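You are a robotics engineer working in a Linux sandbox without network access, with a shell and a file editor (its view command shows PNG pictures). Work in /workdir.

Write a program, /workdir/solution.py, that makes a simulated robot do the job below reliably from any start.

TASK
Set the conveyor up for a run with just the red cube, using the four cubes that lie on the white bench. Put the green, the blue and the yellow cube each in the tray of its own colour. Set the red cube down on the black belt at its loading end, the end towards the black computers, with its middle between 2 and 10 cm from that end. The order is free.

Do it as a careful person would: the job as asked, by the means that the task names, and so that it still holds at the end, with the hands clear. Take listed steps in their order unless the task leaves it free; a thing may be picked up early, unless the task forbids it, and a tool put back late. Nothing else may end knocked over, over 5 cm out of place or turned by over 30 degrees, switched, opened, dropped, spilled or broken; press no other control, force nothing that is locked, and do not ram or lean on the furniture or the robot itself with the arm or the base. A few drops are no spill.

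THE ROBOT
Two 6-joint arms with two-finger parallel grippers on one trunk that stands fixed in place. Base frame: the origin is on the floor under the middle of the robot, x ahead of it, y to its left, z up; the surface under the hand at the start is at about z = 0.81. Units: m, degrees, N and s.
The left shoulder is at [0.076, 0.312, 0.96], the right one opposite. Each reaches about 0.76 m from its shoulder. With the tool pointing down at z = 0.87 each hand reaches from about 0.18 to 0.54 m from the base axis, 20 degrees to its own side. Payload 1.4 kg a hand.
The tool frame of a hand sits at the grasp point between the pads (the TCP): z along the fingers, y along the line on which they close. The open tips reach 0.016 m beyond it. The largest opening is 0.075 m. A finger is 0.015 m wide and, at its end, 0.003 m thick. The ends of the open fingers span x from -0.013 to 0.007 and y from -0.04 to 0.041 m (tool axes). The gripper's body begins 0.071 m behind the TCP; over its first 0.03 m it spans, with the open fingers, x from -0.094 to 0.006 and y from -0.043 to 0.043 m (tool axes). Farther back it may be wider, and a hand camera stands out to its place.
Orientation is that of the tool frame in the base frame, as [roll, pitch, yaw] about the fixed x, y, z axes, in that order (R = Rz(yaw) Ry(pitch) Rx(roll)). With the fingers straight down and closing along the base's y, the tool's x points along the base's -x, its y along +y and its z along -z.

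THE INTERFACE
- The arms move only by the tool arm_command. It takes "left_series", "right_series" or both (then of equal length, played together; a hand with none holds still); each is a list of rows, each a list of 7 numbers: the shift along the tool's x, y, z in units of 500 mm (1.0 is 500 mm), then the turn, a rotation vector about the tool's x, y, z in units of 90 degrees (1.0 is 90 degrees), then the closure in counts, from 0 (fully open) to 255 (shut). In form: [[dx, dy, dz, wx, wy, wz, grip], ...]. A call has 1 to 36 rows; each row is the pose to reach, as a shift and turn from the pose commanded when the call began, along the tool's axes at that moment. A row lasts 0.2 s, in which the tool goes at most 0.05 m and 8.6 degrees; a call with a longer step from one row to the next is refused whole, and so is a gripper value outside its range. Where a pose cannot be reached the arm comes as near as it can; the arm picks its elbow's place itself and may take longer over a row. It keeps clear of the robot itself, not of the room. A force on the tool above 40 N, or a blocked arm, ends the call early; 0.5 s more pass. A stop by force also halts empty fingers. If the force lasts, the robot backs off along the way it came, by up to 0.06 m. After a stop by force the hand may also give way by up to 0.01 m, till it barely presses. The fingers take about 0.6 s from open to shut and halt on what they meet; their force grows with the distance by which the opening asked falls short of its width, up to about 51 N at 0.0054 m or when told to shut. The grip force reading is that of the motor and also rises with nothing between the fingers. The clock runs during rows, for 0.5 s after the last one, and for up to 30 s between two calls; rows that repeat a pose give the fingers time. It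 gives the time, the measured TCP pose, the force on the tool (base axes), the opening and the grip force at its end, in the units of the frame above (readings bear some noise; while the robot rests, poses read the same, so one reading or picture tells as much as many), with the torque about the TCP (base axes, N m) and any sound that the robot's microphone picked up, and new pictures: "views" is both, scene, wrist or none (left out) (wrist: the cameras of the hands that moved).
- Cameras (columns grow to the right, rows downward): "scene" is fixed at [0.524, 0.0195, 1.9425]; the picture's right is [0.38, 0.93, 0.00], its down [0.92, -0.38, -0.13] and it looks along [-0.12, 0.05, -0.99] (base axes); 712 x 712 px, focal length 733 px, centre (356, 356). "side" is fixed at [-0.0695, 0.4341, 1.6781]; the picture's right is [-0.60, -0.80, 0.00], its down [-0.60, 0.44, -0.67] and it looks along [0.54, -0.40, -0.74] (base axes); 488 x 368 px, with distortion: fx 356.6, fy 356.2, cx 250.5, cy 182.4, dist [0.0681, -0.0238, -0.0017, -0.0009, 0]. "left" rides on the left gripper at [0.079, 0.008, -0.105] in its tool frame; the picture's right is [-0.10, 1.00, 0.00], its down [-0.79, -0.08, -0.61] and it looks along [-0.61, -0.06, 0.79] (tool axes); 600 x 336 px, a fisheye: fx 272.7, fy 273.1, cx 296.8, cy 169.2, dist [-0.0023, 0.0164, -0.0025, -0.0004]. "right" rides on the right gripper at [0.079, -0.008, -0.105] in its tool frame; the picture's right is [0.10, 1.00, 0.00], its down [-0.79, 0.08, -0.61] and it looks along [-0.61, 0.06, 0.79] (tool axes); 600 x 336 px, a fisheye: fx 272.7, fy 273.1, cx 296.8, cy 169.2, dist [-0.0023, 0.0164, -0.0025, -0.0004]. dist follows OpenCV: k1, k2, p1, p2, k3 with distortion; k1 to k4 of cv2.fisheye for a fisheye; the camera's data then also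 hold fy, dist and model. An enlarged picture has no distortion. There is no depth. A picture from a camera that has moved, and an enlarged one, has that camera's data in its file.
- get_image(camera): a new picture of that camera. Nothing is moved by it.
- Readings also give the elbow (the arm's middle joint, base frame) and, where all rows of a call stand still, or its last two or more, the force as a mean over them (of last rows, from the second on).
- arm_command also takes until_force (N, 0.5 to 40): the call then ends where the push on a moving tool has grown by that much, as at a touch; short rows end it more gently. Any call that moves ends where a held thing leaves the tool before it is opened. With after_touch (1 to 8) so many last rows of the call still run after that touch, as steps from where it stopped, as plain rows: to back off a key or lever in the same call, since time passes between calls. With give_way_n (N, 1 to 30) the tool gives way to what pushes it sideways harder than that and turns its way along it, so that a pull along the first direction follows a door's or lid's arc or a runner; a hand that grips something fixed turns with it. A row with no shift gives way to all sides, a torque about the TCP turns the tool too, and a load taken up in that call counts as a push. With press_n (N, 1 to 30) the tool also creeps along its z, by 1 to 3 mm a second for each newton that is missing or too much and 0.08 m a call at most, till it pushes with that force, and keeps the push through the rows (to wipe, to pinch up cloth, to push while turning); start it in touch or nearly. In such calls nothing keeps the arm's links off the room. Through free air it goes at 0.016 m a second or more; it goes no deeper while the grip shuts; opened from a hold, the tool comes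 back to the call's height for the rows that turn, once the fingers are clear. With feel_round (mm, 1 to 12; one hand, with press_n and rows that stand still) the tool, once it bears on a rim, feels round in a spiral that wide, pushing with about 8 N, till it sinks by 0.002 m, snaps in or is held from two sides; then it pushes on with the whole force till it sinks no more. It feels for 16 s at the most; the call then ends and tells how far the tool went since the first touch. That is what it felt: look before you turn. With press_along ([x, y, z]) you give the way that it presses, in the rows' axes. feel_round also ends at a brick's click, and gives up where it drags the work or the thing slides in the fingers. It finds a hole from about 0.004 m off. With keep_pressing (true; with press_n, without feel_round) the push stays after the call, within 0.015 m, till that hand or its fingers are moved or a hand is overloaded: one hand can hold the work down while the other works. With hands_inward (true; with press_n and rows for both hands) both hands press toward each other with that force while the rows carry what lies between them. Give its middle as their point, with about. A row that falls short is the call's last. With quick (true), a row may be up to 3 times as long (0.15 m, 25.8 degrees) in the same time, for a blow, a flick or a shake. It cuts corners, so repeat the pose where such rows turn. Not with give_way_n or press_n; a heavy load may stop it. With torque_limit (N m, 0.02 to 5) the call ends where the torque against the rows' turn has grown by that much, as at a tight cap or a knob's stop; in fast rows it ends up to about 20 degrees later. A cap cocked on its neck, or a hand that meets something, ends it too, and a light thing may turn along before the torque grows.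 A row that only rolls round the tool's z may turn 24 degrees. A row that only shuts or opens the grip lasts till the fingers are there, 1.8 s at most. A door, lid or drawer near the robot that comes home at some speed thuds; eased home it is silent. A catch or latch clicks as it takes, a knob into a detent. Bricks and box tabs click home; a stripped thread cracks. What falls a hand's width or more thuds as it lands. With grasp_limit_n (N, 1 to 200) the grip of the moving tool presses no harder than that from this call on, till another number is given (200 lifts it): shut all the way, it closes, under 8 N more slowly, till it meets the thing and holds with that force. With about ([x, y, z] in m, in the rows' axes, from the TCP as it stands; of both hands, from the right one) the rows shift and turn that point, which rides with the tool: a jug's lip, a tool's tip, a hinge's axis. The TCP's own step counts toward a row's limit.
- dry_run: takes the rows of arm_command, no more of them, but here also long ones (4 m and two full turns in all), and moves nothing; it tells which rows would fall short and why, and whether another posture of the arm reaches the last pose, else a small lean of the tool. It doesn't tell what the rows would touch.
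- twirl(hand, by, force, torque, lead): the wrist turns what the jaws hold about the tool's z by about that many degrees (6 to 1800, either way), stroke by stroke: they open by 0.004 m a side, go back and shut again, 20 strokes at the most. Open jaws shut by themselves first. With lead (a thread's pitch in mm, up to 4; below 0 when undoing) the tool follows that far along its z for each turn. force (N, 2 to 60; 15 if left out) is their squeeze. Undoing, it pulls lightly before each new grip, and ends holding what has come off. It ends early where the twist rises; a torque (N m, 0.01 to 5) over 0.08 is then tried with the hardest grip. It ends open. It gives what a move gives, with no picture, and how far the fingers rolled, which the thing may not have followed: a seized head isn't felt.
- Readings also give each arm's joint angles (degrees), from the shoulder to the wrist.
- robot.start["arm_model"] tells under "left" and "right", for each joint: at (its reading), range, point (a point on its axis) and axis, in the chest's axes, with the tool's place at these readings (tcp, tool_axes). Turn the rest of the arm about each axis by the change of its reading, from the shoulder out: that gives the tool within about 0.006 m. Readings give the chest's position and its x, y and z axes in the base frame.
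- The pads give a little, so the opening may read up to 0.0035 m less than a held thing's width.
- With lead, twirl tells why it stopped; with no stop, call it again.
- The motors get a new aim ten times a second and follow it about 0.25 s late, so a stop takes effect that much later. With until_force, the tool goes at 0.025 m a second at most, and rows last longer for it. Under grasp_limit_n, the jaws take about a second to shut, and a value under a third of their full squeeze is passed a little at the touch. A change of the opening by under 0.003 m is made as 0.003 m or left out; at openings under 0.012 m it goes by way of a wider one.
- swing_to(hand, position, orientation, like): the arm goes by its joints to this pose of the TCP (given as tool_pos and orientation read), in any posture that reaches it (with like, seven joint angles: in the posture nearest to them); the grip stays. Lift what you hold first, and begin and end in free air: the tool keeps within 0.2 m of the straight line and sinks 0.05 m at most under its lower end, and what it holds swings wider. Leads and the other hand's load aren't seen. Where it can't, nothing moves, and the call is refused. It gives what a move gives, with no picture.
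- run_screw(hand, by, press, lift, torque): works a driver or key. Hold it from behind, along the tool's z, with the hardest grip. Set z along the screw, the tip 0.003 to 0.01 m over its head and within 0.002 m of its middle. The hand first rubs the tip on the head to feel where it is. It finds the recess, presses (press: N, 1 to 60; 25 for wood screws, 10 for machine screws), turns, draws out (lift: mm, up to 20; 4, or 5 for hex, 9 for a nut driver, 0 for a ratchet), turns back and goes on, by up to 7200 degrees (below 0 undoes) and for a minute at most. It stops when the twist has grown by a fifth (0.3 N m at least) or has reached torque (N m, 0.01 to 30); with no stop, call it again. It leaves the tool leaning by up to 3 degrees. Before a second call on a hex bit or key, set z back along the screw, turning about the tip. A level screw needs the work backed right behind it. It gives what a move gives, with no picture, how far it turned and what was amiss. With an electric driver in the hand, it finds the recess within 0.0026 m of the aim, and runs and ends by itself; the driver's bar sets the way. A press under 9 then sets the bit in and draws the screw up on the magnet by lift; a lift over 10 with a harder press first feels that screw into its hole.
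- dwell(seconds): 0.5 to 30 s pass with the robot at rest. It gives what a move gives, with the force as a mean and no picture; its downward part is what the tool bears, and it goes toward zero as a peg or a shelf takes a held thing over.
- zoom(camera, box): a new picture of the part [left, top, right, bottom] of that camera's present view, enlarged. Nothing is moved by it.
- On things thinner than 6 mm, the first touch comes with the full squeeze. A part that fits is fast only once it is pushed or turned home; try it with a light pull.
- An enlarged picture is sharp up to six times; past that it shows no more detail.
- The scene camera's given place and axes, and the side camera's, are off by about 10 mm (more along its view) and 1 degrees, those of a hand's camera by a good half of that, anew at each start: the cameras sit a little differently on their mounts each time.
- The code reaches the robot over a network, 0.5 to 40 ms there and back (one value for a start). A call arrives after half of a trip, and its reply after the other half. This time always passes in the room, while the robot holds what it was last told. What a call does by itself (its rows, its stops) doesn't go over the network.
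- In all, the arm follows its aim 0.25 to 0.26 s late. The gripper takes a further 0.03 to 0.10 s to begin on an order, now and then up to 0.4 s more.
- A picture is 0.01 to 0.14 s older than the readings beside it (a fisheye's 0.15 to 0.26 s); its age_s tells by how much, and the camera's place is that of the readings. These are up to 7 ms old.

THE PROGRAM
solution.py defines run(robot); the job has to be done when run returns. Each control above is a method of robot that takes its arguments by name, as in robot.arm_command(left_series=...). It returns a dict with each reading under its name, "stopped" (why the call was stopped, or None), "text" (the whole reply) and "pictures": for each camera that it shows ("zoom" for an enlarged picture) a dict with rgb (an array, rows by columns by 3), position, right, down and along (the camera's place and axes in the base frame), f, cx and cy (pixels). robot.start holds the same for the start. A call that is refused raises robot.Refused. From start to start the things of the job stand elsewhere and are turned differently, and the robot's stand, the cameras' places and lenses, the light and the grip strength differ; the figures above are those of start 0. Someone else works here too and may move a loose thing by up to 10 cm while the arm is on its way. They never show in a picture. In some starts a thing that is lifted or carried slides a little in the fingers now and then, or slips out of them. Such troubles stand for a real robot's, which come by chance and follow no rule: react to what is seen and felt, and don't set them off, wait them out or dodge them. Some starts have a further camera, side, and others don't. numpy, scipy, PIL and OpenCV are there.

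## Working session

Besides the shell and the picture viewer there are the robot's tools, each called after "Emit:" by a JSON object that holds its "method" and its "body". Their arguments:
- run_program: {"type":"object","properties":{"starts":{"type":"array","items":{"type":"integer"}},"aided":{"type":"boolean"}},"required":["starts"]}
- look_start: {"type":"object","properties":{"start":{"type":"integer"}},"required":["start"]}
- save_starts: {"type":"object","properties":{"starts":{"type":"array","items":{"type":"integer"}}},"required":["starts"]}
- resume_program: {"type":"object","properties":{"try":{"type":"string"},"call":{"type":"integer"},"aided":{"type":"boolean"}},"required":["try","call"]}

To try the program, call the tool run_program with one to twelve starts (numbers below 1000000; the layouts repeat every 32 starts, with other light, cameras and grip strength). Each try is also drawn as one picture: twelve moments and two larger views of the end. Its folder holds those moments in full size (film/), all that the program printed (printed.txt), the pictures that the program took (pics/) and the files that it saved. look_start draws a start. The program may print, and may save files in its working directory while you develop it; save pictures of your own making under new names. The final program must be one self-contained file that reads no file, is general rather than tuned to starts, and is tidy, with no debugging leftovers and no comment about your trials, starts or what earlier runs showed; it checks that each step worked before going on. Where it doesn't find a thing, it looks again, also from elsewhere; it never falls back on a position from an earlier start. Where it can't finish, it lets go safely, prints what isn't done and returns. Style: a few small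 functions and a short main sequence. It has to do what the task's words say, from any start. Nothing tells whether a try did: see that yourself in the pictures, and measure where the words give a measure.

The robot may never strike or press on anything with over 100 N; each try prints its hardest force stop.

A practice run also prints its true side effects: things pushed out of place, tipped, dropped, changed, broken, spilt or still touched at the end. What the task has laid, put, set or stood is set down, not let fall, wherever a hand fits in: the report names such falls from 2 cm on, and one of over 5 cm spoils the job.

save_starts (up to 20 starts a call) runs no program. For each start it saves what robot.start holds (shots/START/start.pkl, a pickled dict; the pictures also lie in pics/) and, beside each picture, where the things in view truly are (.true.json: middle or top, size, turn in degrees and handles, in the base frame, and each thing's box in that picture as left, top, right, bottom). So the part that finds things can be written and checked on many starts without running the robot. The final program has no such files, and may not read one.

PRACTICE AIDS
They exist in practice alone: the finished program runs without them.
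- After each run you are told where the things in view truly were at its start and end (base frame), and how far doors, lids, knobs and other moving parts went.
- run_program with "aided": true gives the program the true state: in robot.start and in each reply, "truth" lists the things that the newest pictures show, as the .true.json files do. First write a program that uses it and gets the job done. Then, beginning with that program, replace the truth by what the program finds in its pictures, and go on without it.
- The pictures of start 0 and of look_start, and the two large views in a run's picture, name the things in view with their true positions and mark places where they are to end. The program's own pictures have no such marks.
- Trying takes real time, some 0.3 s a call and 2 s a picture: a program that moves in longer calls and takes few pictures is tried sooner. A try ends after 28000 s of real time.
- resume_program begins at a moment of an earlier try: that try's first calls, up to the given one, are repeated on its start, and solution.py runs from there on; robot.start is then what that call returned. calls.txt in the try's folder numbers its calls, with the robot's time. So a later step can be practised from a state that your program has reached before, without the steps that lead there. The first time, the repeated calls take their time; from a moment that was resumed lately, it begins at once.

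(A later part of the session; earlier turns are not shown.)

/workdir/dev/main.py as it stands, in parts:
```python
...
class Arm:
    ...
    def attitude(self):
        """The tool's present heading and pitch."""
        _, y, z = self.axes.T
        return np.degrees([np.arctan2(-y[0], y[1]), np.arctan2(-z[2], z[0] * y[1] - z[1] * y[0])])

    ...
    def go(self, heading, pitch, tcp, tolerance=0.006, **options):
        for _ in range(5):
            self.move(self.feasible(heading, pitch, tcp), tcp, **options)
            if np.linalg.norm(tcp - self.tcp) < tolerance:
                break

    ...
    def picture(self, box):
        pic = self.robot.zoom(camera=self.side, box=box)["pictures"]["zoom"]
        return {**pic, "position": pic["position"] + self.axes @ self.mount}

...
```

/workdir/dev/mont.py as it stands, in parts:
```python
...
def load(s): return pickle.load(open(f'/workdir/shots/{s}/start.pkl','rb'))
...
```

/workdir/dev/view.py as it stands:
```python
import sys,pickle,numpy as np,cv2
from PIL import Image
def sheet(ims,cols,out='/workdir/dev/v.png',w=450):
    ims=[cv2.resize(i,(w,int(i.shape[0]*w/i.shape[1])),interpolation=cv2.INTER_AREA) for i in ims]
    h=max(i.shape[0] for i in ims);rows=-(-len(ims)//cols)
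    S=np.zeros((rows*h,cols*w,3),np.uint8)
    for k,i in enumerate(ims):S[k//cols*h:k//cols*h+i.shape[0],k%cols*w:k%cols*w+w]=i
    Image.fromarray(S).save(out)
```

View /workdir/runs/005_start0/film.png

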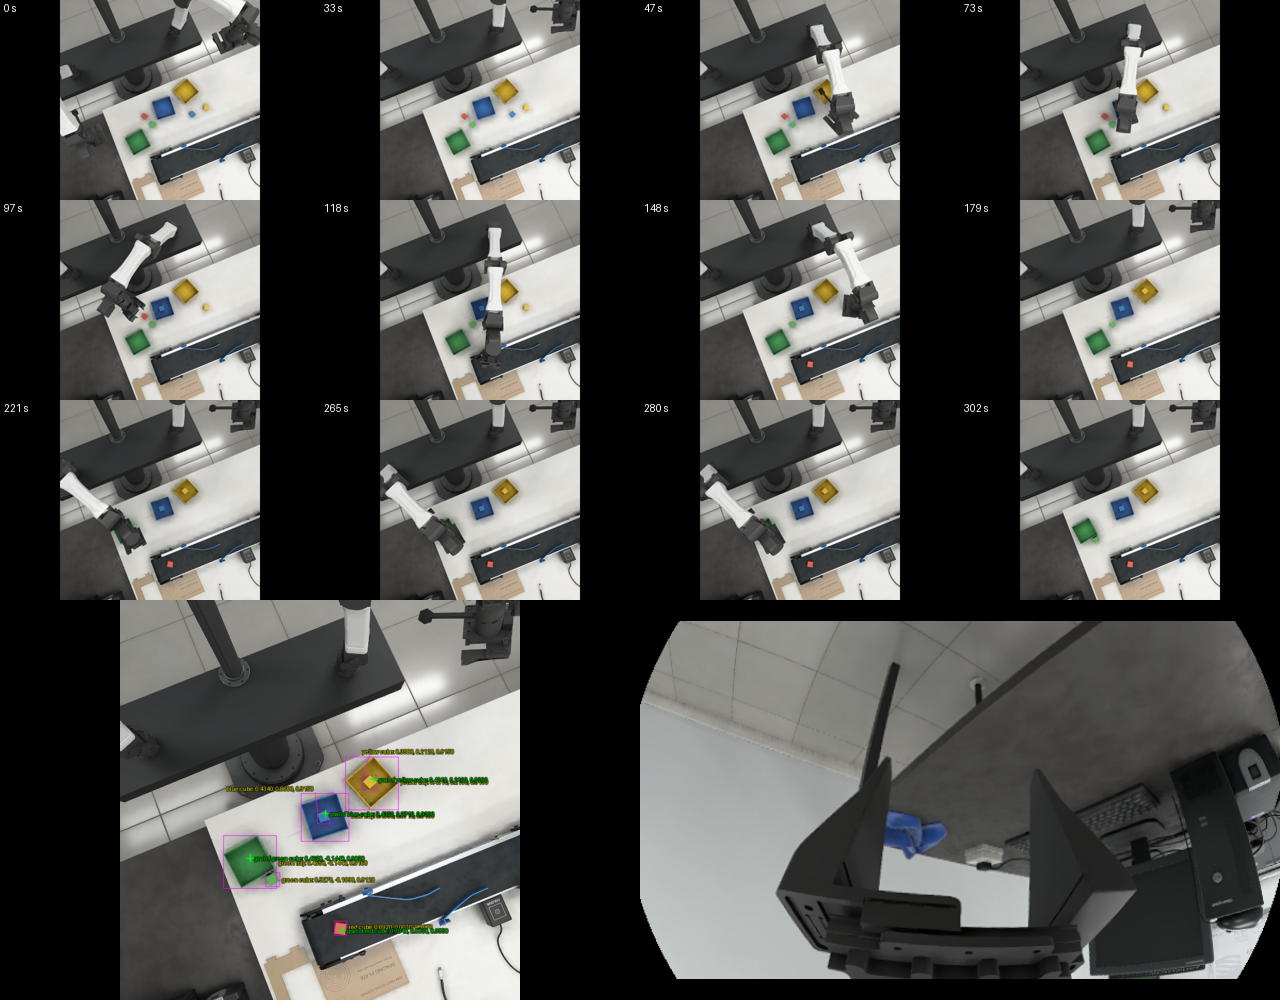

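```bash
cd /workdir/runs/005_start0; cut -c1-220 dbg.txt | sed -n 175,235p; ls pics | head -80 | tr '\n' ' '
```

```text
124 172.8 l place/rise 3 [0.4003, 0.2098, 0.9494] [179.6, 9.2, -160.4] F [-1.9, 0.7, -1.4] w 0.0442 
125 173.7 l place/rise 2 [0.3994, 0.2099, 0.9613] [179.3, 9.1, -160.5] F [-0.8, 1.0, -4.0] w 0.0442 
126 174.8 l park/rise 3 [0.4005, 0.2109, 0.9874] [179.8, 9.5, -160.3] F [6.2, -2.2, 2.3] w 0.0749 
127 178.8 l park 17 [0.1969, 0.5455, 1.0291] [-179.3, 19.6, -119.7] F [-0.3, -3.5, -1.8] w 0.0749 
128 get_image scene_picture {'camera': 'scene'}
   > find_things 0.8s belt [ 0.7047 -0.0803  0.955 ] -1 s0.43; green tray [ 0.5478 -0.1068  0.916 ] 6 s1.00; blue tray [0.4416 0.0652 0.916 ] 86 s1.00; yellow tray [0.4061 0.2082 0.916 ] 19 s0.98; red cube [ 0.6953 -0.00
   > plan 0.1s Move(margin=np.float64(0.015867203377787114), colour='green', side='right', pick=Pose(margin=np.float64(0.015165553681743127), heading=np.float64(101.78122236498668), pitch=np.int64(54), point=array([ 0.49
129 186.3 r pick/go_over 34 [0.493, -0.0784, 0.9928] [179.7, 35.5, -85.1] F [5.6, 2.1, 3.9] w 0.0439 
130 187.0 r pick/go_over 3 [0.4936, -0.077, 0.9873] [179.6, 35.6, -84.3] F [-8.3, -1.7, -3.8] w 0.0439 
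131 187.7 r pick/go_over 3 [0.4942, -0.0749, 0.9899] [-179.8, 35.7, -83.5] F [-1.1, -1.1, 0.1] w 0.0439 
132 188.5 r pick/go_over 3 [0.4935, -0.0725, 0.9855] [-179.8, 35.6, -83.0] F [-4.6, -0.9, -1.5] w 0.0439 
133 189.2 r pick/go_over 2 [0.4942, -0.0714, 0.9871] [-179.5, 35.7, -82.4] F [-10.0, -3.4, -3.4] w 0.0439 
134 get_image pick/update_map/scene_picture {'camera': 'scene'}
   > find_things 0.5s belt [ 0.7047 -0.0803  0.955 ] -1 s0.43; blue tray [0.4415 0.0653 0.916 ] 86 s1.00; yellow tray [0.4061 0.2083 0.916 ] 19 s0.99; red cube [ 0.6954 -0.0004  0.9675] 60 s1.00; green cube [ 0.4983 -0.0
135 zoom pick/picture {'camera': 'right', 'box': [190, 0, 410, 220]}
   > locate green cube [ 0.488  -0.0108  0.9044] 18 s1.00 [-0.0104 -0.0011 -0.0081]
136 191.2 r pick/go_over 4 [0.4888, -0.0149, 0.949] [-178.9, 36.4, -77.1] F [-6.2, -3.7, -1.7] w 0.0439 
137 192.1 r pick/go_over 2 [0.4884, -0.0144, 0.9388] [179.4, 36.1, -78.5] F [-2.2, -1.0, -1.3] w 0.0439 
138 193.1 r pick/go_over 2 [0.489, -0.015, 0.9422] [179.5, 36.1, -78.6] F [-3.9, -1.2, -1.1] w 0.0439 
139 zoom pick/picture {'camera': 'right', 'box': [190, 0, 410, 220]}
   > locate green cube [ 0.4875 -0.0131  0.9001] 19 s1.00 [-0.0109 -0.0035 -0.0124]
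140 194.1 r pick/go_over 2 [0.4864, -0.0167, 0.9283] [179.8, 36.0, -78.4] F [-11.8, -4.7, -3.6] w 0.0439 
141 195.4 r pick/go_over 4 [0.4897, -0.0167, 0.9144] [-179.0, 36.2, -77.4] F [1.7, 1.0, 3.2] w 0.0439 
142 196.4 r pick/go_over 2 [0.4898, -0.0171, 0.914] [-179.0, 36.4, -77.5] F [-2.8, -0.4, 4.3] w 0.0439 
143 197.3 r pick/go_over 2 [0.4895, -0.0165, 0.9137] [-179.3, 36.6, -77.9] F [3.4, 1.1, 6.6] w 0.0439 
144 198.2 r pick/go_over 2 [0.4893, -0.0164, 0.9134] [-179.3, 36.8, -77.9] F [3.1, 0.7, 7.6] w 0.0439 
145 199.2 r pick/go_over 2 [0.4894, -0.0165, 0.9132] [-179.3, 36.7, -77.9] F [-1.1, -1.6, 8.0] w 0.0439 
146 200.5 r pick/set_opening 3 [0.4832, -0.0181, 0.9126] [178.5, 36.8, -79.4] F [-3.3, -1.0, 6.8] w 0.0242 
147 201.7 r pick/rise 3 [0.4835, -0.0224, 0.9221] [177.6, 34.3, -79.8] F [-3.3, -1.1, -0.5] w 0.0242 
148 202.8 r pick/rise 3 [0.4856, -0.019, 0.9517] [-179.8, 35.7, -78.3] F [6.0, 2.4, 1.3] w 0.024 
149 203.8 r place/rise 2 [0.4848, -0.0184, 0.9556] [180.0, 36.3, -78.4] F [4.4, 1.6, 0.6] w 0.024 
150 208.5 r place/go_over 21 [0.5311, -0.1088, 0.9664] [179.1, 36.6, -174.6] F [-4.5, -3.3, -2.8] w 0.024 
151 209.5 r place/go_over 2 [0.5316, -0.11, 0.9594] [179.6, 36.0, -175.2] F [-3.3, -0.3, 0.8] w 0.024 
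152 get_image place/update_map/scene_picture {'camera': 'scene'}
   > find_things 0.5s belt [ 0.7047 -0.0803  0.955 ] -1 s0.43; blue tray [0.4415 0.0653 0.916 ] 86 s1.00; yellow tray [0.4061 0.2083 0.916 ] 18 s0.99; red cube [ 0.6953 -0.0004  0.9675] 60 s1.00
153 zoom place/picture {'camera': 'right', 'box': [130, 0, 470, 300]}
   > locate green tray None None
154 211.7 r place/g/touch_down/go_over 5 [0.5332, -0.1108, 0.928] [180.0, 36.2, -175.4] F [-0.7, -0.2, 0.7] w 0.024 
155 212.6 r place/g/touch_down/go_over 2 [0.5325, -0.1113, 0.9234] [-180.0, 36.1, -175.3] F [0.5, 0.8, 1.6] w 0.024 
156 213.6 r place/g/touch_down/go_over 2 [0.5325, -0.1108, 0.9192] [180.0, 36.1, -175.4] F [0.0, 0.4, 1.7] w 0.024 
157 214.5 r place/g/touch_down/go_over 2 [0.5343, -0.1099, 0.9164] [179.8, 36.8, -175.1] F [1.3, 0.3, 2.3] w 0.024 
158 215.4 r place/g/touch_down/go_over 2 [0.5353, -0.1097, 0.9154] [179.7, 37.1, -174.9] F [3.6, 3.4, 3.4] w 0.024 
159 216.4 r place/g/touch_down/go_over 2 [0.5352, -0.1096, 0.9147] [179.8, 37.1, -174.9] F [0.5, 0.0, 3.1] w 0.024 
   > touch_down 0.0s (np.True_, Pose(margin=np.float64(0.01597380216196306), heading=np.int64(5), pitch=np.int64(54), point=array([ 0.5478, -0.1068,  0.9155])), 'off', array([0.0032, 0.0012, 0.0047]))
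160 217.7 r place/set_opening 3 [0.5337, -0.1101, 0.9127] [180.0, 36.8, -174.8] F [-0.5, 0.1, 2.1] w 0.0442 
161 218.8 r place/rise 3 [0.5259, -0.1142, 0.9363] [-178.8, 33.4, -174.3] F [-6.5, -3.6, -3.3] w 0.0442 
162 219.8 r place/rise 2 [0.5322, -0.1108, 0.9462] [-179.8, 35.3, -174.7] F [0.9, 2.3, -2.6] w 0.0442 
163 220.7 r place/rise 2 [0.5353, -0.109, 0.9589] [179.5, 37.6, -175.2] F [3.4, 2.3, 0.4] w 0.0442 
164 221.9 r park/rise 3 [0.536, -0.1091, 0.9851] [179.8, 37.9, -175.1] F [-1.3, -0.5, -1.7] w 0.0749 
165 227.2 r park 24 [0.2015, -0.5492, 1.0336] [179.6, 20.5, 120.2] F [-0.8, 3.1, -2.8] w 0.0749 
166 get_image scene_picture {'camera': 'scene'}
   > find_things 0.8s belt [ 0.7047 -0.0803  0.955 ] -1 s0.43; green tray [ 0.474  -0.1462  0.916 ] 7 s0.99; blue tray [0.4415 0.0652 0.916 ] 86 s1.00; yellow tray [0.4061 0.2083 0.916 ] 18 s0.98; red cube [ 0.6954 -0.00
   > plan 0.1s Move(margin=np.float64(0.012049553973593696), colour='green', side='right', pick=Pose(margin=np.float64(0.009720502206740424), heading=np.float64(7.92982806763522), pitch=np.int64(78), point=array([ 0.5345
167 233.2 r pick/go_over 22 [0.4943, -0.1241, 0.9883] [179.8, 14.4, -172.9] F [3.5, 1.3, 3.7] w 0.0439 
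168 234.2 r pick/go_over 2 [0.491, -0.1197, 0.9737] [-179.9, 13.0, -172.0] F [-9.4, -3.9, -3.4] w 0.0439 
169 235.1 r pick/go_over 2 [0.4913, -0.1198, 0.9766] [-179.8, 13.2, -171.9] F [-3.3, -2.2, -1.8] w 0.0439 
170 get_image pick/update_map/scene_picture {'camera': 'scene'}
   > find_things 0.5s belt [ 0.7047 -0.0803  0.955 ] -1 s0.43; blue tray [0.4415 0.0653 0.916 ] 86 s1.00; yellow tray [0.4061 0.2082 0.916 ] 19 s0.98; red cube [ 0.6954 -0.0004  0.9675] 60 s1.00
171 zoom pick/picture {'camera': 'right', 'box': [190, 0, 410, 220]}
   > locate green cube None None
!!! the green cube is not where the map has it
000_left.json 000_left.png 000_right.json 000_right.png 000_scene.json 000_scene.png 000_side.json 000_side.png 005_scene.json 005_scene.png 009_zoom.json 009_zoom.png 010_zoom.json 010_zoom.png 015_zoom.json 015_zoom.png 017_zoom.json 017_zoom.png 018_zoom.json 018_zoom.png 021_scene.json 021_scene.png 026_scene.json 026_scene.png 027_zoom.json 027_zoom.png 030_zoom.json 030_zoom.png 036_scene.json 036_scene.png 040_scene.json 040_scene.png 041_zoom.json 041_zoom.png 044_zoom.json 044_zoom.png 056_scene.json 056_scene.png 057_zoom.json 057_zoom.png 072_scene.json 072_scene.png 075_scene.json 075_scene.png 076_zoom.json 076_zoom.png 079_zoom.json 079_zoom.png 098_scene.json 098_scene.png 106_scene.json 106_scene.png 117_scene.json 117_scene.png 120_scene.json 120_scene.png 121_zoom.json 121_zoom.png 123_zoom.json 123_zoom.png 133_scene.json 133_scene.png 134_zoom.json 134_zoom.png 151_scene.json 151_scene.png 158_scene.json 158_scene.png 159_zoom.json 159_zoom.png 163_zoom.json 163_zoom.png 177_scene.json 177_scene.png 178_zoom.json 178_zoom.png 192_scene.json 192_scene.png 196_scene.json 196_scene.png 
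```

```bash
cd /workdir/runs/005_start3; grep -v "^[0-9]* get_image\|^[0-9]* zoom" dbg.txt | cut -c1-200 | sed -n 20,175p
```

```text
13 28.2 r g/calibrate 4 [0.3882, -0.0382, 1.0104] [-179.9, 15.9, -141.0] F [-2.2, -1.8, -0.5] w 0.075 
   > fingertip_error 0.2s [ 0.0005  0.0049 -0.0002]
   > locate green tray None None
   > locate blue tray [0.4524 0.071  0.9037] 11 s0.92 [ 0.0192 -0.0198 -0.0123]
   > locate yellow tray None None
   > locate red cube [ 0.5253 -0.0558  0.9021] 78 s1.00 [ 0.027  -0.019  -0.0104]
   > locate yellow cube [0.594  0.2525 0.8892] 24 s0.88 [ 0.0162 -0.0133 -0.0233]
   > locate green cube None None
   > locate blue cube [0.6062 0.048  0.8935] 59 s1.00 [ 0.0304 -0.012  -0.019 ]
   > calibrate 0.8s (True, array([ 0.0231, -0.0162, -0.    ]), array([ 0.0005,  0.0049, -0.0002]))
16 33.9 r park 23 [0.1979, -0.5445, 1.0259] [-179.6, 19.3, 120.4] F [-0.8, 2.4, -2.0] w 0.075 
   > find_things 1.0s belt [ 0.7322 -0.0656  0.955 ] -2 s0.43; green tray [ 0.5749 -0.1482  0.916 ] 16 s1.00; blue tray [0.4331 0.0908 0.916 ] 9 s1.00; yellow tray [0.4765 0.2659 0.916 ] 23 s0.94; red
   > plan 0.4s Move(margin=np.float64(0.017422169827662856), colour='green', side='right', pick=Pose(margin=np.float64(0.019851676884159286), heading=np.float64(22.071345377070493), pitch=np.int64(52)
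18 41.3 r pick/go_over 27 [0.5774, -0.0453, 0.9996] [-179.8, 39.1, -159.1] F [-0.3, -1.4, 1.4] w 0.044 
19 42.2 r pick/go_over 2 [0.5695, -0.0346, 0.9863] [-179.6, 37.7, -157.3] F [-4.0, -2.4, -1.3] w 0.044 
   > find_things 0.6s belt [ 0.7322 -0.0656  0.955 ] -2 s0.43; green tray [ 0.5751 -0.1482  0.916 ] 16 s1.00; blue tray [0.4331 0.0906 0.916 ] 9 s1.00; yellow tray [0.4765 0.2659 0.916 ] 23 s0.94; yel
   > locate green cube [ 0.6036 -0.023   0.9025] 24 s1.00 [ 0.0236 -0.0171 -0.01  ]
22 44.4 r pick/go_over 4 [0.5953, -0.0225, 0.9427] [179.9, 37.8, -157.4] F [5.5, 2.8, 2.3] w 0.044 
23 45.3 r pick/go_over 2 [0.5986, -0.0243, 0.9413] [179.9, 37.9, -157.8] F [-0.2, 0.9, 0.8] w 0.044 
   > locate green cube [ 0.6077 -0.0226  0.9054] 24 s1.00 [ 0.0276 -0.0167 -0.0071]
25 46.3 r pick/go_over 2 [0.603, -0.0248, 0.9363] [179.8, 38.3, -158.0] F [-2.1, -0.5, 1.9] w 0.044 
26 47.2 r pick/go_over 2 [0.6039, -0.0245, 0.9265] [-179.8, 37.7, -158.0] F [4.0, 2.7, 1.2] w 0.044 
27 48.2 r pick/go_over 2 [0.6041, -0.0245, 0.9263] [-179.8, 37.6, -157.9] F [-2.1, 0.1, -0.9] w 0.044 
28 49.1 r pick/go_over 2 [0.6018, -0.025, 0.9295] [-179.8, 37.7, -157.9] F [5.1, 2.4, 0.1] w 0.044 
29 50.2 r pick/go_over 3 [0.5995, -0.0268, 0.9122] [180.0, 37.4, -157.9] F [1.7, 1.7, 0.3] w 0.044 
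30 51.2 r pick/go_over 2 [0.6054, -0.0234, 0.9199] [179.7, 39.1, -158.1] F [-6.4, -2.3, -1.1] w 0.044 
31 52.1 r pick/go_over 2 [0.6046, -0.0228, 0.917] [179.9, 38.8, -157.9] F [5.1, 2.2, 1.0] w 0.044 
32 53.0 r pick/go_over 2 [0.6033, -0.0244, 0.9118] [180.0, 37.9, -157.9] F [7.2, 4.0, 4.4] w 0.044 
33 54.3 r pick/set_opening 3 [0.6046, -0.0259, 0.911] [-179.6, 37.9, -157.9] F [3.5, 1.2, 2.3] w 0.0243 
34 55.7 r pick/rise 4 [0.6041, -0.026, 0.9487] [179.9, 39.5, -158.1] F [7.8, 3.5, 1.5] w 0.0243 
35 56.6 r pick/rise 2 [0.6043, -0.0256, 0.9597] [179.8, 40.7, -158.2] F [0.3, 0.1, -2.0] w 0.0243 
36 57.5 r place/rise 2 [0.6039, -0.0256, 0.9599] [179.8, 40.7, -158.1] F [0.6, 1.1, -1.0] w 0.0243 
37 59.5 r place/go_over 7 [0.5952, -0.166, 0.9565] [180.0, 35.4, -165.5] F [0.0, -0.2, -2.7] w 0.0243 
38 60.4 r place/go_over 2 [0.5986, -0.1662, 0.9676] [-179.7, 36.5, -164.6] F [-1.8, 1.0, -1.6] w 0.0243 
   > find_things 0.6s belt [ 0.7322 -0.0656  0.955 ] -2 s0.43; blue tray [0.4331 0.0907 0.916 ] 9 s1.00; yellow tray [0.4765 0.2659 0.916 ] 23 s0.94; red cube [ 0.4982 -0.0367  0.9125] 76 s1.00; yello
   > locate green tray None None
41 62.6 r place/g/touch_down/go_over 5 [0.601, -0.1664, 0.942] [-180.0, 37.2, -164.8] F [3.3, 0.7, 0.2] w 0.0243 
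42 63.5 r place/g/touch_down/go_over 2 [0.6009, -0.1664, 0.9417] [179.9, 37.2, -165.1] F [-2.5, -0.8, 0.4] w 0.0243 
43 64.5 r place/g/touch_down/go_over 2 [0.6002, -0.1656, 0.9414] [179.9, 37.1, -165.0] F [1.0, -0.3, 1.6] w 0.0243 
   > touch_down 0.0s (np.False_, Pose(margin=np.float64(0.01636479306353875), heading=np.int64(15), pitch=np.int64(54), point=array([ 0.5749, -0.1482,  0.9155])), 'off', array([0.0025, 0.0007, 0.0262]
44 65.4 r place/rise 2 [0.5925, -0.1672, 0.9509] [179.9, 34.9, -165.0] F [-7.0, -2.1, -2.9] w 0.0243 
45 66.4 r place/rise 2 [0.6003, -0.1649, 0.962] [179.9, 36.6, -165.0] F [0.1, 0.8, 0.3] w 0.0243 
46 67.3 r place/go_over 2 [0.5985, -0.1662, 0.9611] [179.9, 36.1, -165.0] F [-0.1, -0.6, 0.1] w 0.0243 
   > find_things 0.5s belt [ 0.7322 -0.0656  0.955 ] -2 s0.43; blue tray [0.4331 0.0907 0.916 ] 9 s1.00; yellow tray [0.4765 0.2659 0.916 ] 23 s0.94; red cube [ 0.4981 -0.0367  0.9125] 76 s1.00; yello
   > locate green tray None None
49 69.3 r place/g/touch_down/go_over 4 [0.6043, -0.1645, 0.9414] [-179.8, 37.8, -164.9] F [8.4, 2.0, 3.2] w 0.0243 
50 70.2 r place/g/touch_down/go_over 2 [0.6031, -0.165, 0.9411] [-179.8, 38.0, -164.9] F [6.4, 1.1, 3.8] w 0.0243 
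51 71.1 r place/g/touch_down/go_over 2 [0.6024, -0.1654, 0.9409] [-179.8, 37.8, -165.0] F [1.3, 0.6, 2.3] w 0.0243 
   > touch_down 0.0s (np.False_, Pose(margin=np.float64(0.01636479306353875), heading=np.int64(15), pitch=np.int64(54), point=array([ 0.5749, -0.1482,  0.9155])), 'off', array([0.0047, 0.0009, 0.0257]
52 72.1 r place/rise 2 [0.5866, -0.1696, 0.9438] [180.0, 32.7, -165.0] F [-8.0, -1.5, -2.2] w 0.0243 
53 73.2 r place/rise 3 [0.5994, -0.1662, 0.9524] [179.7, 36.2, -165.4] F [0.2, -0.7, -0.6] w 0.0243 
54 74.1 r place/rise 2 [0.6012, -0.1651, 0.9536] [179.8, 36.8, -165.3] F [2.3, 0.6, -1.4] w 0.0243 
55 75.1 r place/rise 2 [0.6035, -0.1648, 0.9614] [179.8, 37.9, -165.3] F [0.5, -1.2, -2.6] w 0.0243 
56 76.0 r place/go_over 2 [0.6, -0.1663, 0.9669] [-179.9, 37.4, -165.2] F [3.0, 1.2, -0.3] w 0.0243 
   > find_things 0.5s belt [ 0.7322 -0.0656  0.955 ] -2 s0.43; blue tray [0.4331 0.0907 0.916 ] 9 s1.00; yellow tray [0.4765 0.2658 0.916 ] 23 s0.94; red cube [ 0.4982 -0.0367  0.9125] 76 s1.00; yello
   > locate green tray None None
59 78.2 r place/g/touch_down/go_over 5 [0.599, -0.1658, 0.9462] [-179.9, 37.0, -164.9] F [1.1, 0.3, 2.5] w 0.0243 
60 79.1 r place/g/touch_down/go_over 2 [0.5985, -0.1665, 0.9419] [-179.8, 36.5, -164.7] F [-6.9, -1.2, -1.4] w 0.0243 
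61 80.0 r place/g/touch_down/go_over 2 [0.5989, -0.1663, 0.9418] [-179.8, 36.5, -164.7] F [-6.4, -1.0, -0.7] w 0.0243 
62 81.0 r place/g/touch_down/go_over 2 [0.6006, -0.1652, 0.9415] [-179.9, 37.1, -164.9] F [-2.4, -0.8, 3.1] w 0.0243 
   > touch_down 0.0s (np.False_, Pose(margin=np.float64(0.01636479306353875), heading=np.int64(15), pitch=np.int64(54), point=array([ 0.5749, -0.1482,  0.9155])), 'off', array([0.0029, 0.0011, 0.0263]
63 81.9 r place/rise 2 [0.595, -0.1665, 0.9475] [180.0, 34.8, -164.9] F [-3.5, -0.9, -1.0] w 0.0243 
64 82.9 r place/rise 2 [0.5994, -0.1655, 0.954] [179.8, 35.9, -165.2] F [-3.2, -0.6, -2.2] w 0.0243 
65 83.8 r place/rise 2 [0.6019, -0.1649, 0.9576] [179.8, 36.9, -165.2] F [7.6, 2.0, 1.5] w 0.0243 
66 84.7 r place/go_over 2 [0.5979, -0.1658, 0.9596] [179.8, 36.3, -165.2] F [1.8, 1.4, -1.0] w 0.0243 
   > find_things 0.6s belt [ 0.7322 -0.0656  0.955 ] -2 s0.43; blue tray [0.4332 0.0907 0.916 ] 10 s1.00; yellow tray [0.4765 0.2658 0.916 ] 23 s0.94; red cube [ 0.4981 -0.0367  0.9125] 76 s1.00; yell
   > locate green tray None None
69 86.8 r place/g/touch_down/go_over 4 [0.5997, -0.1664, 0.9419] [180.0, 37.1, -165.2] F [5.9, 0.9, 1.8] w 0.0243 
70 87.7 r place/g/touch_down/go_over 2 [0.5996, -0.1661, 0.9417] [-179.7, 37.1, -164.7] F [0.5, -0.4, 0.3] w 0.0243 
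71 88.6 r place/g/touch_down/go_over 2 [0.5995, -0.1659, 0.9417] [-179.7, 37.0, -164.7] F [-1.4, -0.1, 1.6] w 0.0243 
   > touch_down 0.0s (np.False_, Pose(margin=np.float64(0.01636479306353875), heading=np.int64(15), pitch=np.int64(54), point=array([ 0.5749, -0.1482,  0.9155])), 'off', array([0.0018, 0.0004, 0.0265]
72 89.6 r place/rise 2 [0.5945, -0.1667, 0.9531] [-180.0, 35.1, -164.9] F [-5.4, -0.7, -1.7] w 0.0243 
73 90.5 r place/rise 2 [0.5989, -0.1657, 0.9583] [179.8, 36.3, -164.9] F [2.1, 0.4, 0.6] w 0.0243 
74 91.4 r place/go_over 2 [0.5981, -0.1659, 0.9616] [179.8, 36.1, -164.9] F [-5.0, -1.0, -2.4] w 0.0243 
   > find_things 0.6s belt [ 0.7322 -0.0656  0.955 ] -2 s0.43; blue tray [0.4332 0.0907 0.916 ] 9 s1.00; yellow tray [0.4765 0.2659 0.916 ] 23 s0.94; red cube [ 0.4982 -0.0367  0.9125] 76 s1.00; yello
   > locate green tray None None
77 93.7 r place/g/touch_down/go_over 5 [0.6037, -0.165, 0.9413] [179.8, 37.8, -165.2] F [6.4, 2.1, 3.8] w 0.0243 
78 94.6 r place/g/touch_down/go_over 2 [0.6034, -0.1646, 0.9411] [179.9, 37.9, -165.0] F [6.0, 1.8, 3.3] w 0.0243 
79 95.5 r place/g/touch_down/go_over 2 [0.6012, -0.1648, 0.941] [179.9, 37.2, -165.1] F [-1.4, -0.1, 1.5] w 0.0243 
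   > touch_down 0.0s (np.False_, Pose(margin=np.float64(0.01636479306353875), heading=np.int64(15), pitch=np.int64(54), point=array([ 0.5749, -0.1482,  0.9155])), 'off', array([0.0035, 0.0015, 0.0258]
!!! the green cube could not be set down there
80 96.7 r park/rise 3 [0.589, -0.1682, 0.9721] [179.9, 33.0, -165.2] F [-13.8, -2.9, -6.0] w 0.0243 
81 97.6 r park/rise 2 [0.6002, -0.1656, 0.9816] [-179.7, 36.0, -165.0] F [-2.1, -0.1, -1.1] w 0.0243 
82 102.9 r park 24 [0.202, -0.5483, 1.0264] [179.4, 20.5, 119.8] F [-0.3, 1.6, -1.9] w 0.024 
   > find_things 0.9s belt [ 0.7322 -0.0656  0.955 ] -2 s0.43; green tray [ 0.5746 -0.2023  0.916 ] 12 s1.00; blue tray [0.4332 0.0908 0.916 ] 9 s1.00; yellow tray [0.4765 0.2658 0.916 ] 23 s0.94; red
   > plan 0.3s Move(margin=np.float64(0.017278775194115775), colour='yellow', side='left', pick=Pose(margin=np.float64(0.019621820992731066), heading=np.float64(15.136235451398722), pitch=np.int64(64)
84 108.9 l pick/go_over 21 [0.5725, 0.2534, 0.9933] [-179.9, 26.8, -164.4] F [-5.3, 0.7, -2.5] w 0.044 
85 109.8 l pick/go_over 2 [0.5704, 0.2462, 0.9914] [179.9, 26.2, -165.1] F [-7.4, 1.0, -3.7] w 0.044 
   > find_things 0.5s belt [ 0.7322 -0.0656  0.955 ] -2 s0.43; green tray [ 0.5746 -0.2023  0.916 ] 12 s1.00; blue tray [0.4332 0.0909 0.916 ] 10 s1.00; red cube [ 0.4982 -0.0367  0.9125] 76 s1.00; bl
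   > locate yellow cube [0.6012 0.2516 0.9096] 19 s1.00 [ 0.0232 -0.0143 -0.0029]
88 111.6 l pick/go_over 3 [0.5946, 0.2467, 0.9496] [-180.0, 25.6, -164.9] F [-0.6, -0.5, 0.0] w 0.044 
89 112.5 l pick/go_over 2 [0.5985, 0.2522, 0.9444] [179.9, 25.8, -164.7] F [2.3, -1.0, 0.1] w 0.044 
90 113.4 l pick/go_over 2 [0.5982, 0.2515, 0.9559] [-179.8, 26.5, -164.7] F [-4.3, 1.3, -0.6] w 0.044 
91 114.4 l pick/go_over 2 [0.5982, 0.2508, 0.9525] [179.9, 26.2, -165.1] F [-1.0, 0.4, 0.8] w 0.044 
   > locate yellow cube [0.6007 0.2509 0.91  ] 19 s1.00 [ 0.0227 -0.0149 -0.0025]
93 115.4 l pick/go_over 2 [0.5952, 0.2507, 0.9229] [179.1, 24.2, -165.5] F [5.0, -0.1, 0.1] w 0.044 
94 116.3 l pick/go_over 2 [0.5973, 0.2507, 0.9389] [-179.9, 26.1, -164.7] F [8.6, -1.3, 2.3] w 0.044 
95 117.6 l pick/go_over 4 [0.5969, 0.2496, 0.9188] [-179.9, 26.3, -164.8] F [8.0, -0.6, 1.3] w 0.044 
96 119.0 l pick/set_opening 3 [0.5969, 0.2494, 0.9188] [-179.9, 26.3, -164.8] F [6.2, -0.8, 1.0] w 0.0243 
97 120.1 l pick/rise 3 [0.598, 0.2489, 0.9792] [-179.2, 28.5, -164.6] F [-3.4, 1.3, -0.4] w 0.0243 
98 121.0 l pick/rise 2 [0.597, 0.2491, 0.9685] [-179.9, 27.5, -164.9] F [3.0, -0.4, 1.9] w 0.0243 
99 122.8 l place/go_over 6 [0.4971, 0.2504, 0.957] [179.3, 24.5, -155.4] F [9.3, -0.9, 1.5] w 0.024 
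100 123.7 l place/go_over 2 [0.4945, 0.2484, 0.9685] [-179.9, 26.1, -154.7] F [-0.8, 0.7, -1.1] w 0.024 
   > find_things 0.6s belt [ 0.7322 -0.0656  0.955 ] -2 s0.43; green tray [ 0.5746 -0.2023  0.916 ] 12 s1.00; blue tray [0.4332 0.0908 0.916 ] 10 s1.00; red cube [ 0.4981 -0.0367  0.9125] 76 s1.00; bl
   > locate yellow tray [0.4955 0.2509 0.914 ] 26 s0.92 [ 0.019  -0.0149 -0.002 ]
103 125.3 l place/go_over 2 [0.492, 0.2486, 0.9606] [-180.0, 25.9, -154.8] F [5.9, -0.7, 1.6] w 0.024 
104 126.7 l place/g/touch_down/go_over 4 [0.4922, 0.2496, 0.9388] [-179.8, 26.4, -154.8] F [3.4, -0.1, 0.7] w 0.024 
105 127.6 l place/g/touch_down/go_over 2 [0.4911, 0.2491, 0.9355] [-180.0, 26.2, -155.2] F [-3.3, -0.1, -1.8] w 0.024 
106 128.5 l place/g/touch_down/go_over 2 [0.4933, 0.2495, 0.9338] [-179.8, 26.4, -155.0] F [-2.6, 0.3, 0.3] w 0.024 
107 129.4 l place/g/touch_down/go_over 2 [0.4935, 0.249, 0.9304] [-180.0, 26.5, -155.1] F [0.2, -0.1, 1.2] w 0.024 
108 130.4 l place/g/touch_down/go_over 2 [0.4908, 0.2493, 0.9249] [-180.0, 25.9, -155.1] F [1.1, -1.1, 1.5] w 0.024 
109 131.3 l place/g/touch_down/go_over 2 [0.492, 0.2495, 0.9215] [-179.9, 26.0, -155.1] F [2.9, -1.2, 2.5] w 0.024 
110 132.2 l place/g/touch_down/go_over 2 [0.4939, 0.2492, 0.9194] [-179.8, 26.5, -154.8] F [-0.6, 0.2, 2.8] w 0.024 
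111 133.2 l place/g/touch_down/go_over 2 [0.4941, 0.2493, 0.9191] [-179.7, 26.5, -154.8] F [1.6, 0.2, 6.6] w 0.024 
   > touch_down 0.0s (np.True_, Pose(margin=np.float64(0.01589301374446195), heading=np.int64(25), pitch=np.int64(64), point=array([0.4765, 0.2658, 0.9155])), 'off', array([ 0.0019, -0.    , -0.0015])
112 134.5 l place/set_opening 3 [0.4962, 0.2494, 0.9186] [-179.5, 27.0, -154.6] F [2.2, -0.2, 5.0] w 0.044 
113 135.6 l place/rise 3 [0.4905, 0.2499, 0.9528] [179.0, 25.0, -155.4] F [-4.8, 2.0, -2.6] w 0.044 
114 136.5 l place/rise 2 [0.4948, 0.2492, 0.9577] [179.5, 26.0, -154.8] F [-1.1, 1.6, -2.4] w 0.044 
115 137.5 l place/rise 2 [0.4967, 0.2493, 0.9625] [-180.0, 26.8, -154.7] F [0.4, -0.2, -3.4] w 0.044 
116 138.4 l park/rise 2 [0.4973, 0.2491, 0.9866] [-180.0, 27.2, -154.7] F [0.4, 0.4, -1.4] w 0.075 
117 142.7 l park 19 [0.2016, 0.5499, 1.0341] [-179.3, 20.7, -119.8] F [-0.3, -4.3, -2.7] w 0.075 
   > find_things 0.9s belt [ 0.7322 -0.0656  0.955 ] -2 s0.43; green tray [ 0.5746 -0.2023  0.916 ] 12 s1.00; blue tray [0.4331 0.0908 0.916 ] 9 s1.00; yellow tray [0.4792 0.2571 0.916 ] 22 s0.96; red
   > plan 0.2s Move(margin=np.float64(0.01719008272557214), colour='blue', side='left', pick=Pose(margin=np.float64(0.019855883660859542), heading=np.float64(-32.15800664475737), pitch=np.int64(56), p
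119 149.6 l pick/go_over 26 [0.5652, 0.0646, 0.9901] [-179.7, 34.3, 148.6] F [1.7, -0.9, 1.3] w 0.044 
   > find_things 0.5s belt [ 0.7322 -0.0656  0.955 ] -2 s0.43; green tray [ 0.5746 -0.2023  0.916 ] 12 s1.00; yellow tray [0.4792 0.2571 0.916 ] 22 s0.95; red cube [ 0.4982 -0.0367  0.9125] 76 s1.00
   > locate blue cube [0.5957 0.0413 0.9108] 60 s1.00 [ 0.0198 -0.0187 -0.0017]
122 151.5 l pick/go_over 4 [0.5907, 0.0444, 0.9476] [-179.9, 35.2, 147.7] F [6.0, -3.3, 1.2] w 0.044 
   > locate blue cube [0.5927 0.0405 0.9097] 59 s1.00 [ 0.0168 -0.0195 -0.0028]
124 152.5 l pick/go_over 2 [0.5884, 0.0433, 0.9397] [-179.9, 34.1, 147.6] F [-7.2, 3.5, -2.3] w 0.044 
125 153.8 l pick/go_over 4 [0.5884, 0.0425, 0.9196] [-179.9, 33.9, 147.6] F [7.1, -1.7, 3.8] w 0.044 
126 154.8 l pick/go_over 2 [0.5882, 0.0427, 0.9193] [-179.9, 34.4, 147.8] F [6.3, -1.2, 4.4] w 0.044 
127 155.8 l pick/go_over 2 [0.5893, 0.0427, 0.9195] [-180.0, 34.3, 148.0] F [7.0, -2.1, 3.0] w 0.044 
128 156.7 l pick/go_over 2 [0.5897, 0.0424, 0.9189] [179.9, 34.4, 147.9] F [-6.1, 3.5, 0.6] w 0.044 
129 157.6 l pick/go_over 2 [0.5895, 0.0424, 0.919] [179.8, 34.7, 147.9] F [5.3, -2.1, 4.9] w 0.044 
130 159.0 l pick/set_opening 3 [0.5887, 0.0409, 0.9189] [-179.9, 34.5, 147.8] F [-6.8, 3.2, 0.0] w 0.024 
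131 160.1 l pick/rise 3 [0.5885, 0.0418, 0.9524] [180.0, 35.6, 147.8] F [5.0, -2.7, 1.7] w 0.024 
132 161.1 l pick/rise 2 [0.5882, 0.0413, 0.9594] [179.9, 36.2, 147.7] F [-4.5, 2.3, -2.3] w 0.024 
133 162.0 l pick/rise 2 [0.5892, 0.0412, 0.9701] [179.9, 37.2, 147.7] F [-1.0, -0.9, -1.4] w 0.024 
134 164.6 l place/go_over 10 [0.4472, 0.0693, 0.9658] [-179.8, 34.1, -170.2] F [3.5, -1.9, 0.5] w 0.024 
   > find_things 0.5s belt [ 0.7322 -0.0656  0.955 ] -2 s0.43; green tray [ 0.5747 -0.2023  0.916 ] 12 s1.00; yellow tray [0.4791 0.257  0.916 ] 22 s0.96; red cube [ 0.4982 -0.0367  0.9125] 76 s1.00
   > locate blue tray [0.4538 0.0753 0.9158] 13 s0.93 [ 0.0206 -0.0155 -0.0002]
137 166.1 l place/go_over 2 [0.4452, 0.0733, 0.9591] [179.6, 33.6, -170.3] F [4.1, -2.9, 0.9] w 0.024 
138 167.1 l place/go_over 2 [0.4488, 0.0743, 0.9604] [-179.9, 34.2, -169.7] F [6.4, -6.0, 1.2] w 0.024 
139 168.4 l place/g/touch_down/go_over 4 [0.4508, 0.0751, 0.9405] [-179.6, 34.7, -169.7] F [0.2, -0.4, -0.1] w 0.024 
140 169.3 l place/g/touch_down/go_over 2 [0.4494, 0.0751, 0.9393] [-179.8, 34.5, -169.9] F [0.2, -1.3, 0.9] w 0.024 
141 170.2 l place/g/touch_down/go_over 2 [0.449, 0.0754, 0.9347] [179.9, 34.0, -170.1] F [0.8, -2.4, 1.8] w 0.024 
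142 171.2 l place/g/touch_down/go_over 2 [0.4501, 0.0738, 0.9315] [180.0, 34.0, -170.1] F [-1.2, 0.5, 0.8] w 0.024 
143 172.1 l place/g/touch_down/go_over 2 [0.4482, 0.0737, 0.9243] [179.8, 33.9, -170.3] F [2.9, -2.5, 2.1] w 0.024 
144 173.0 l place/g/touch_down/go_over 2 [0.4505, 0.0738, 0.9217] [-179.6, 34.2, -169.7] F [3.5, -3.1, 2.8] w 0.024 
145 173.9 l place/g/touch_down/go_over 2 [0.4522, 0.0724, 0.9211] [-178.9, 34.9, -169.3] F [-0.1, -2.3, 3.9] w 0.024 
146 174.9 l place/g/touch_down/go_over 2 [0.4522, 0.0726, 0.9206] [-178.9, 34.9, -169.3] F [-4.0, 3.6, 3.2] w 0.024 
   > touch_down 0.0s (np.True_, Pose(margin=np.float64(0.015823632491750287), heading=np.int64(10), pitch=np.int64(56), point=array([0.4331, 0.0908, 0.9155])), 'off', array([ 0.0031, -0.0019,  0.0009]
147 176.2 l place/set_opening 3 [0.4523, 0.0734, 0.9205] [-179.0, 34.9, -169.2] F [-0.4, -1.4, 4.6] w 0.044 
148 177.3 l place/rise 3 [0.4453, 0.0782, 0.9501] [178.1, 32.6, -171.0] F [-3.6, 3.6, -1.5] w 0.044 
149 178.3 l place/rise 2 [0.4535, 0.0734, 0.9626] [179.6, 34.4, -170.0] F [-0.5, 0.9, -0.5] w 0.044 
150 179.2 l park/rise 2 [0.454, 0.0734, 0.9821] [179.6, 34.5, -169.9] F [-1.3, 1.6, -1.7] w 0.075 
```

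```bash
cd /workdir/dev; cat > show.py <<'E'
import sys,pickle,numpy as np,cv2
from view import sheet
# show.py run n1 n2 ... [w=450] [c=3]
run=sys.argv[1];w=450;c=3;ims=[]
L={}
for a in sys.argv[2:]:
    if a.startswith('w='):w=int(a[2:]);continue
    if a.startswith('c='):c=int(a[2:]);continue
    if '_' in a:run=a;continue
    if run not in L:L[run]={e[0]:e for e in pickle.load(open(f'/workdir/runs/{run}/log.pkl','rb'))}
    for p in L[run][int(a)][4]['pictures'].values():
        im=p['rgb'].copy();cv2.putText(im,a,(10,40),0,1.3,(255,0,255),3);ims.append(im)
sheet(ims,c,w=w)
E
python show.py 005_start0 62 65 134 152 153 171 005_start3 39 40 48; cat /workdir/runs/005_start3/calls.txt | sed -n 36,42p | cut -c1-300
```

```text
36 57.5 s arm_command
37 59.5 s arm_command
38 60.4 s arm_command
39 60.4 s get_image
40 61.0 s zoom
41 62.6 s arm_command
42 63.5 s arm_command
```

View /workdir/dev/v.png

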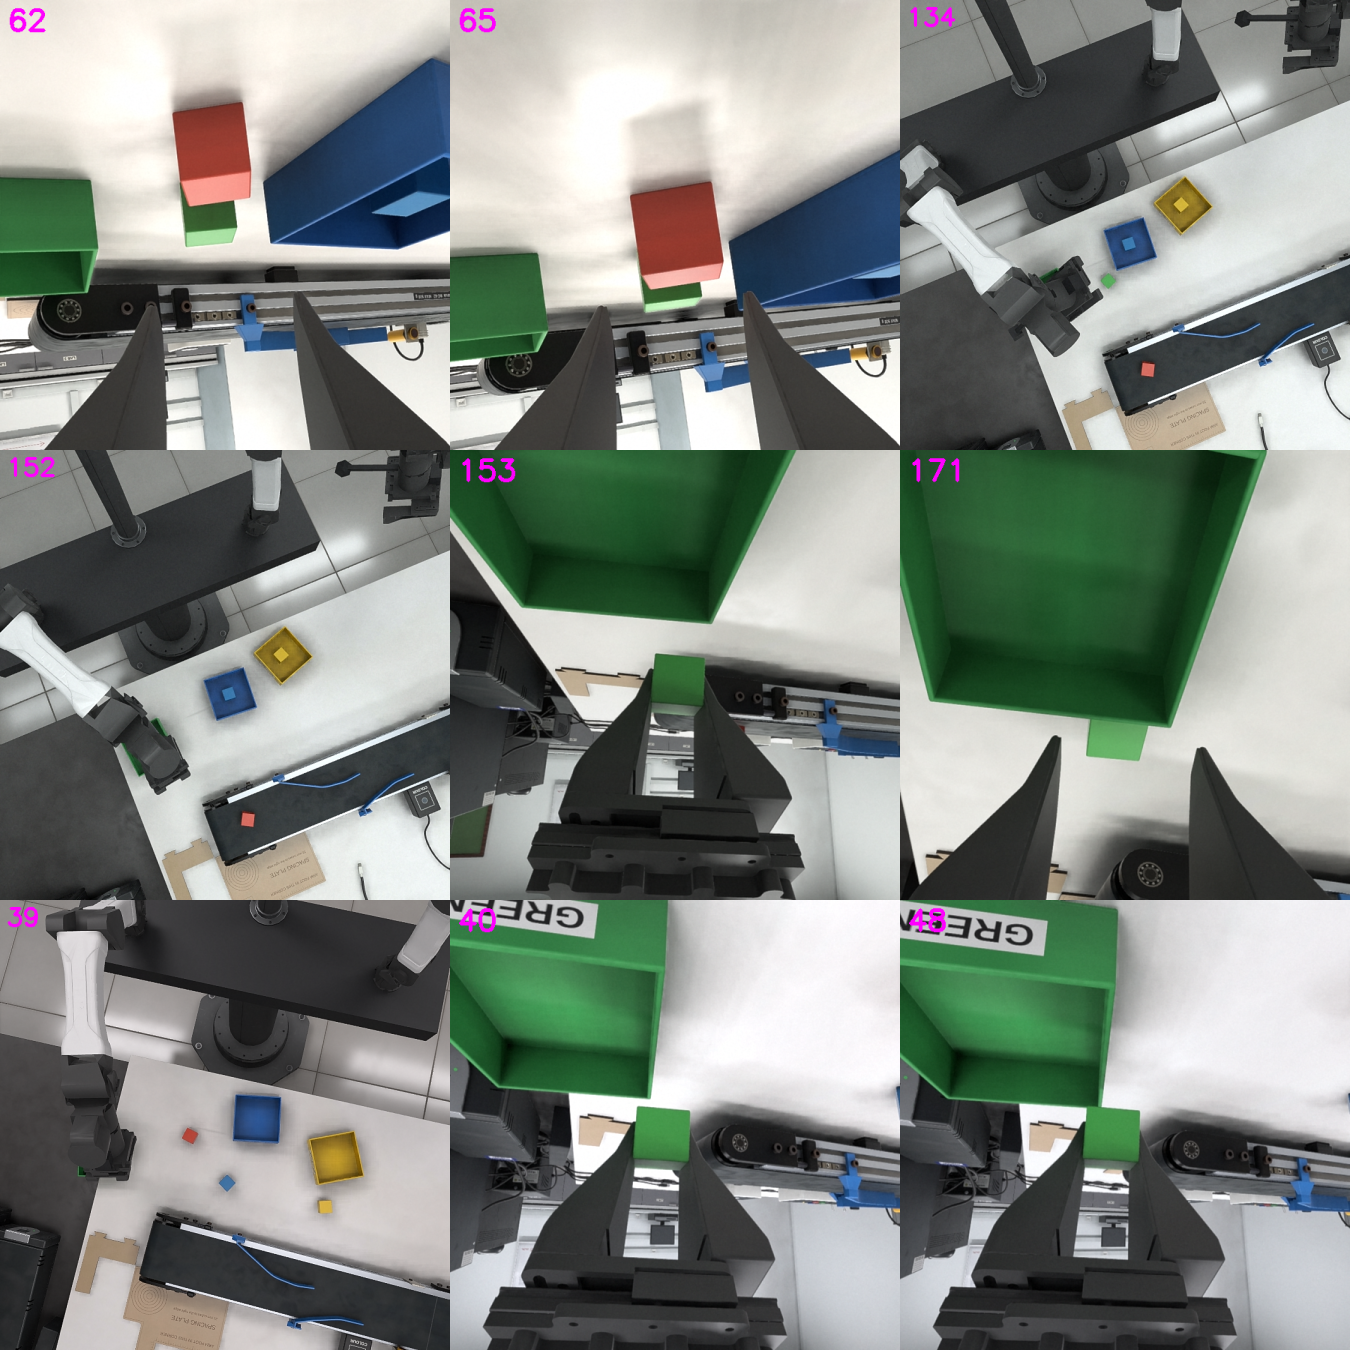

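```bash
cd /workdir/dev; cat > exp1.py <<'E'

def _real_run(robot):
    arm=Arm(robot,'right');arm.opening=0
    t=arm.tcp
    arm.go(*arm.attitude(),t+[0,0,0.035])
    arm.picture([130,0,470,300])
    arm.go(15,54,np.array([0.5975,-0.1665,0.995]))
    arm.picture([130,0,470,300])
    arm.go(15,54,np.array([0.5975,-0.1665,0.9622]))
    arm.picture([130,0,470,300])
E
cat main.py wrap.py exp1.py > ../solution.py
```

```text
(no output)
```

Emit:
{"method": "resume_program", "body": {"try": "005_start3", "call": 36}}

```text
start 3: the program ran to its end; ended at 65 s after 9 calls; force stops 0; side effects: cube green is still touched; picture: runs/006_start3/film.png
truly, at the start (base frame, m): yellow cube middle [0.595, 0.253, 0.912], turned 106.0 degrees; yellow tray middle [0.493, 0.253, 0.916], turned 23.0 degrees; blue cube middle [0.593, 0.047, 0.912], turned 58.0 degrees; blue tray middle [0.45, 0.078, 0.916], turned 9.0 degrees; green cube middle [0.597, -0.019, 0.912], turned -157.0 degrees; green tray middle [0.592, -0.162, 0.916], turned -74.0 degrees; red cube middle [0.515, -0.05, 0.912], turned -14.0 degrees; belt loading end top [0.754, 0.003, 0.955], turned -92.0 degrees; stabiliser button middle [0.789, -0.353, 0.879], slid to -0.0 (shut 0.0, open 0.002); corner jig middle [0.814, -0.155, 0.901], turned -90.0 degrees; near computer button middle [0.758, -0.492, 1.048], slid to -0.0 (shut 0.0, open 0.002)
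truly, at the end (base frame, m): yellow cube middle [0.595, 0.253, 0.912], turned 106.0 degrees; yellow tray middle [0.493, 0.253, 0.916], turned 23.0 degrees; blue cube middle [0.593, 0.047, 0.912], turned 58.0 degrees; blue tray middle [0.45, 0.078, 0.916], turned 9.0 degrees; green cube middle [0.593, -0.163, 0.96], turned -168.0 degrees; green tray middle [0.592, -0.162, 0.916], turned -74.0 degrees; red cube middle [0.515, -0.05, 0.912], turned -14.0 degrees; belt loading end top [0.754, 0.003, 0.955], turned -92.0 degrees; corner jig middle [0.814, -0.155, 0.901], turned -90.0 degrees; stabiliser button middle [0.789, -0.353, 0.879], slid to -0.0 (shut 0.0, open 0.002); engraved spacing plate middle [0.906, 0.003, 0.901], turned -90.0 degrees; near computer button middle [0.758, -0.492, 1.048], slid to -0.0 (shut 0.0, open 0.002); voltage stabiliser middle [0.92, -0.352, 0.858], turned -90.0 degrees; near mouse middle [0.818, -0.463, 1.137], turned -128.0 degrees
truly, parts that move: stabiliser button slides from 0 (shut) to 2 (open) mm: -0 at the start, -0 to -0 on the way, -0 at the end; near computer button slides from 0 (shut) to 2 (open) mm: -0 at the start, -0 to -0 on the way, -0 at the end
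```

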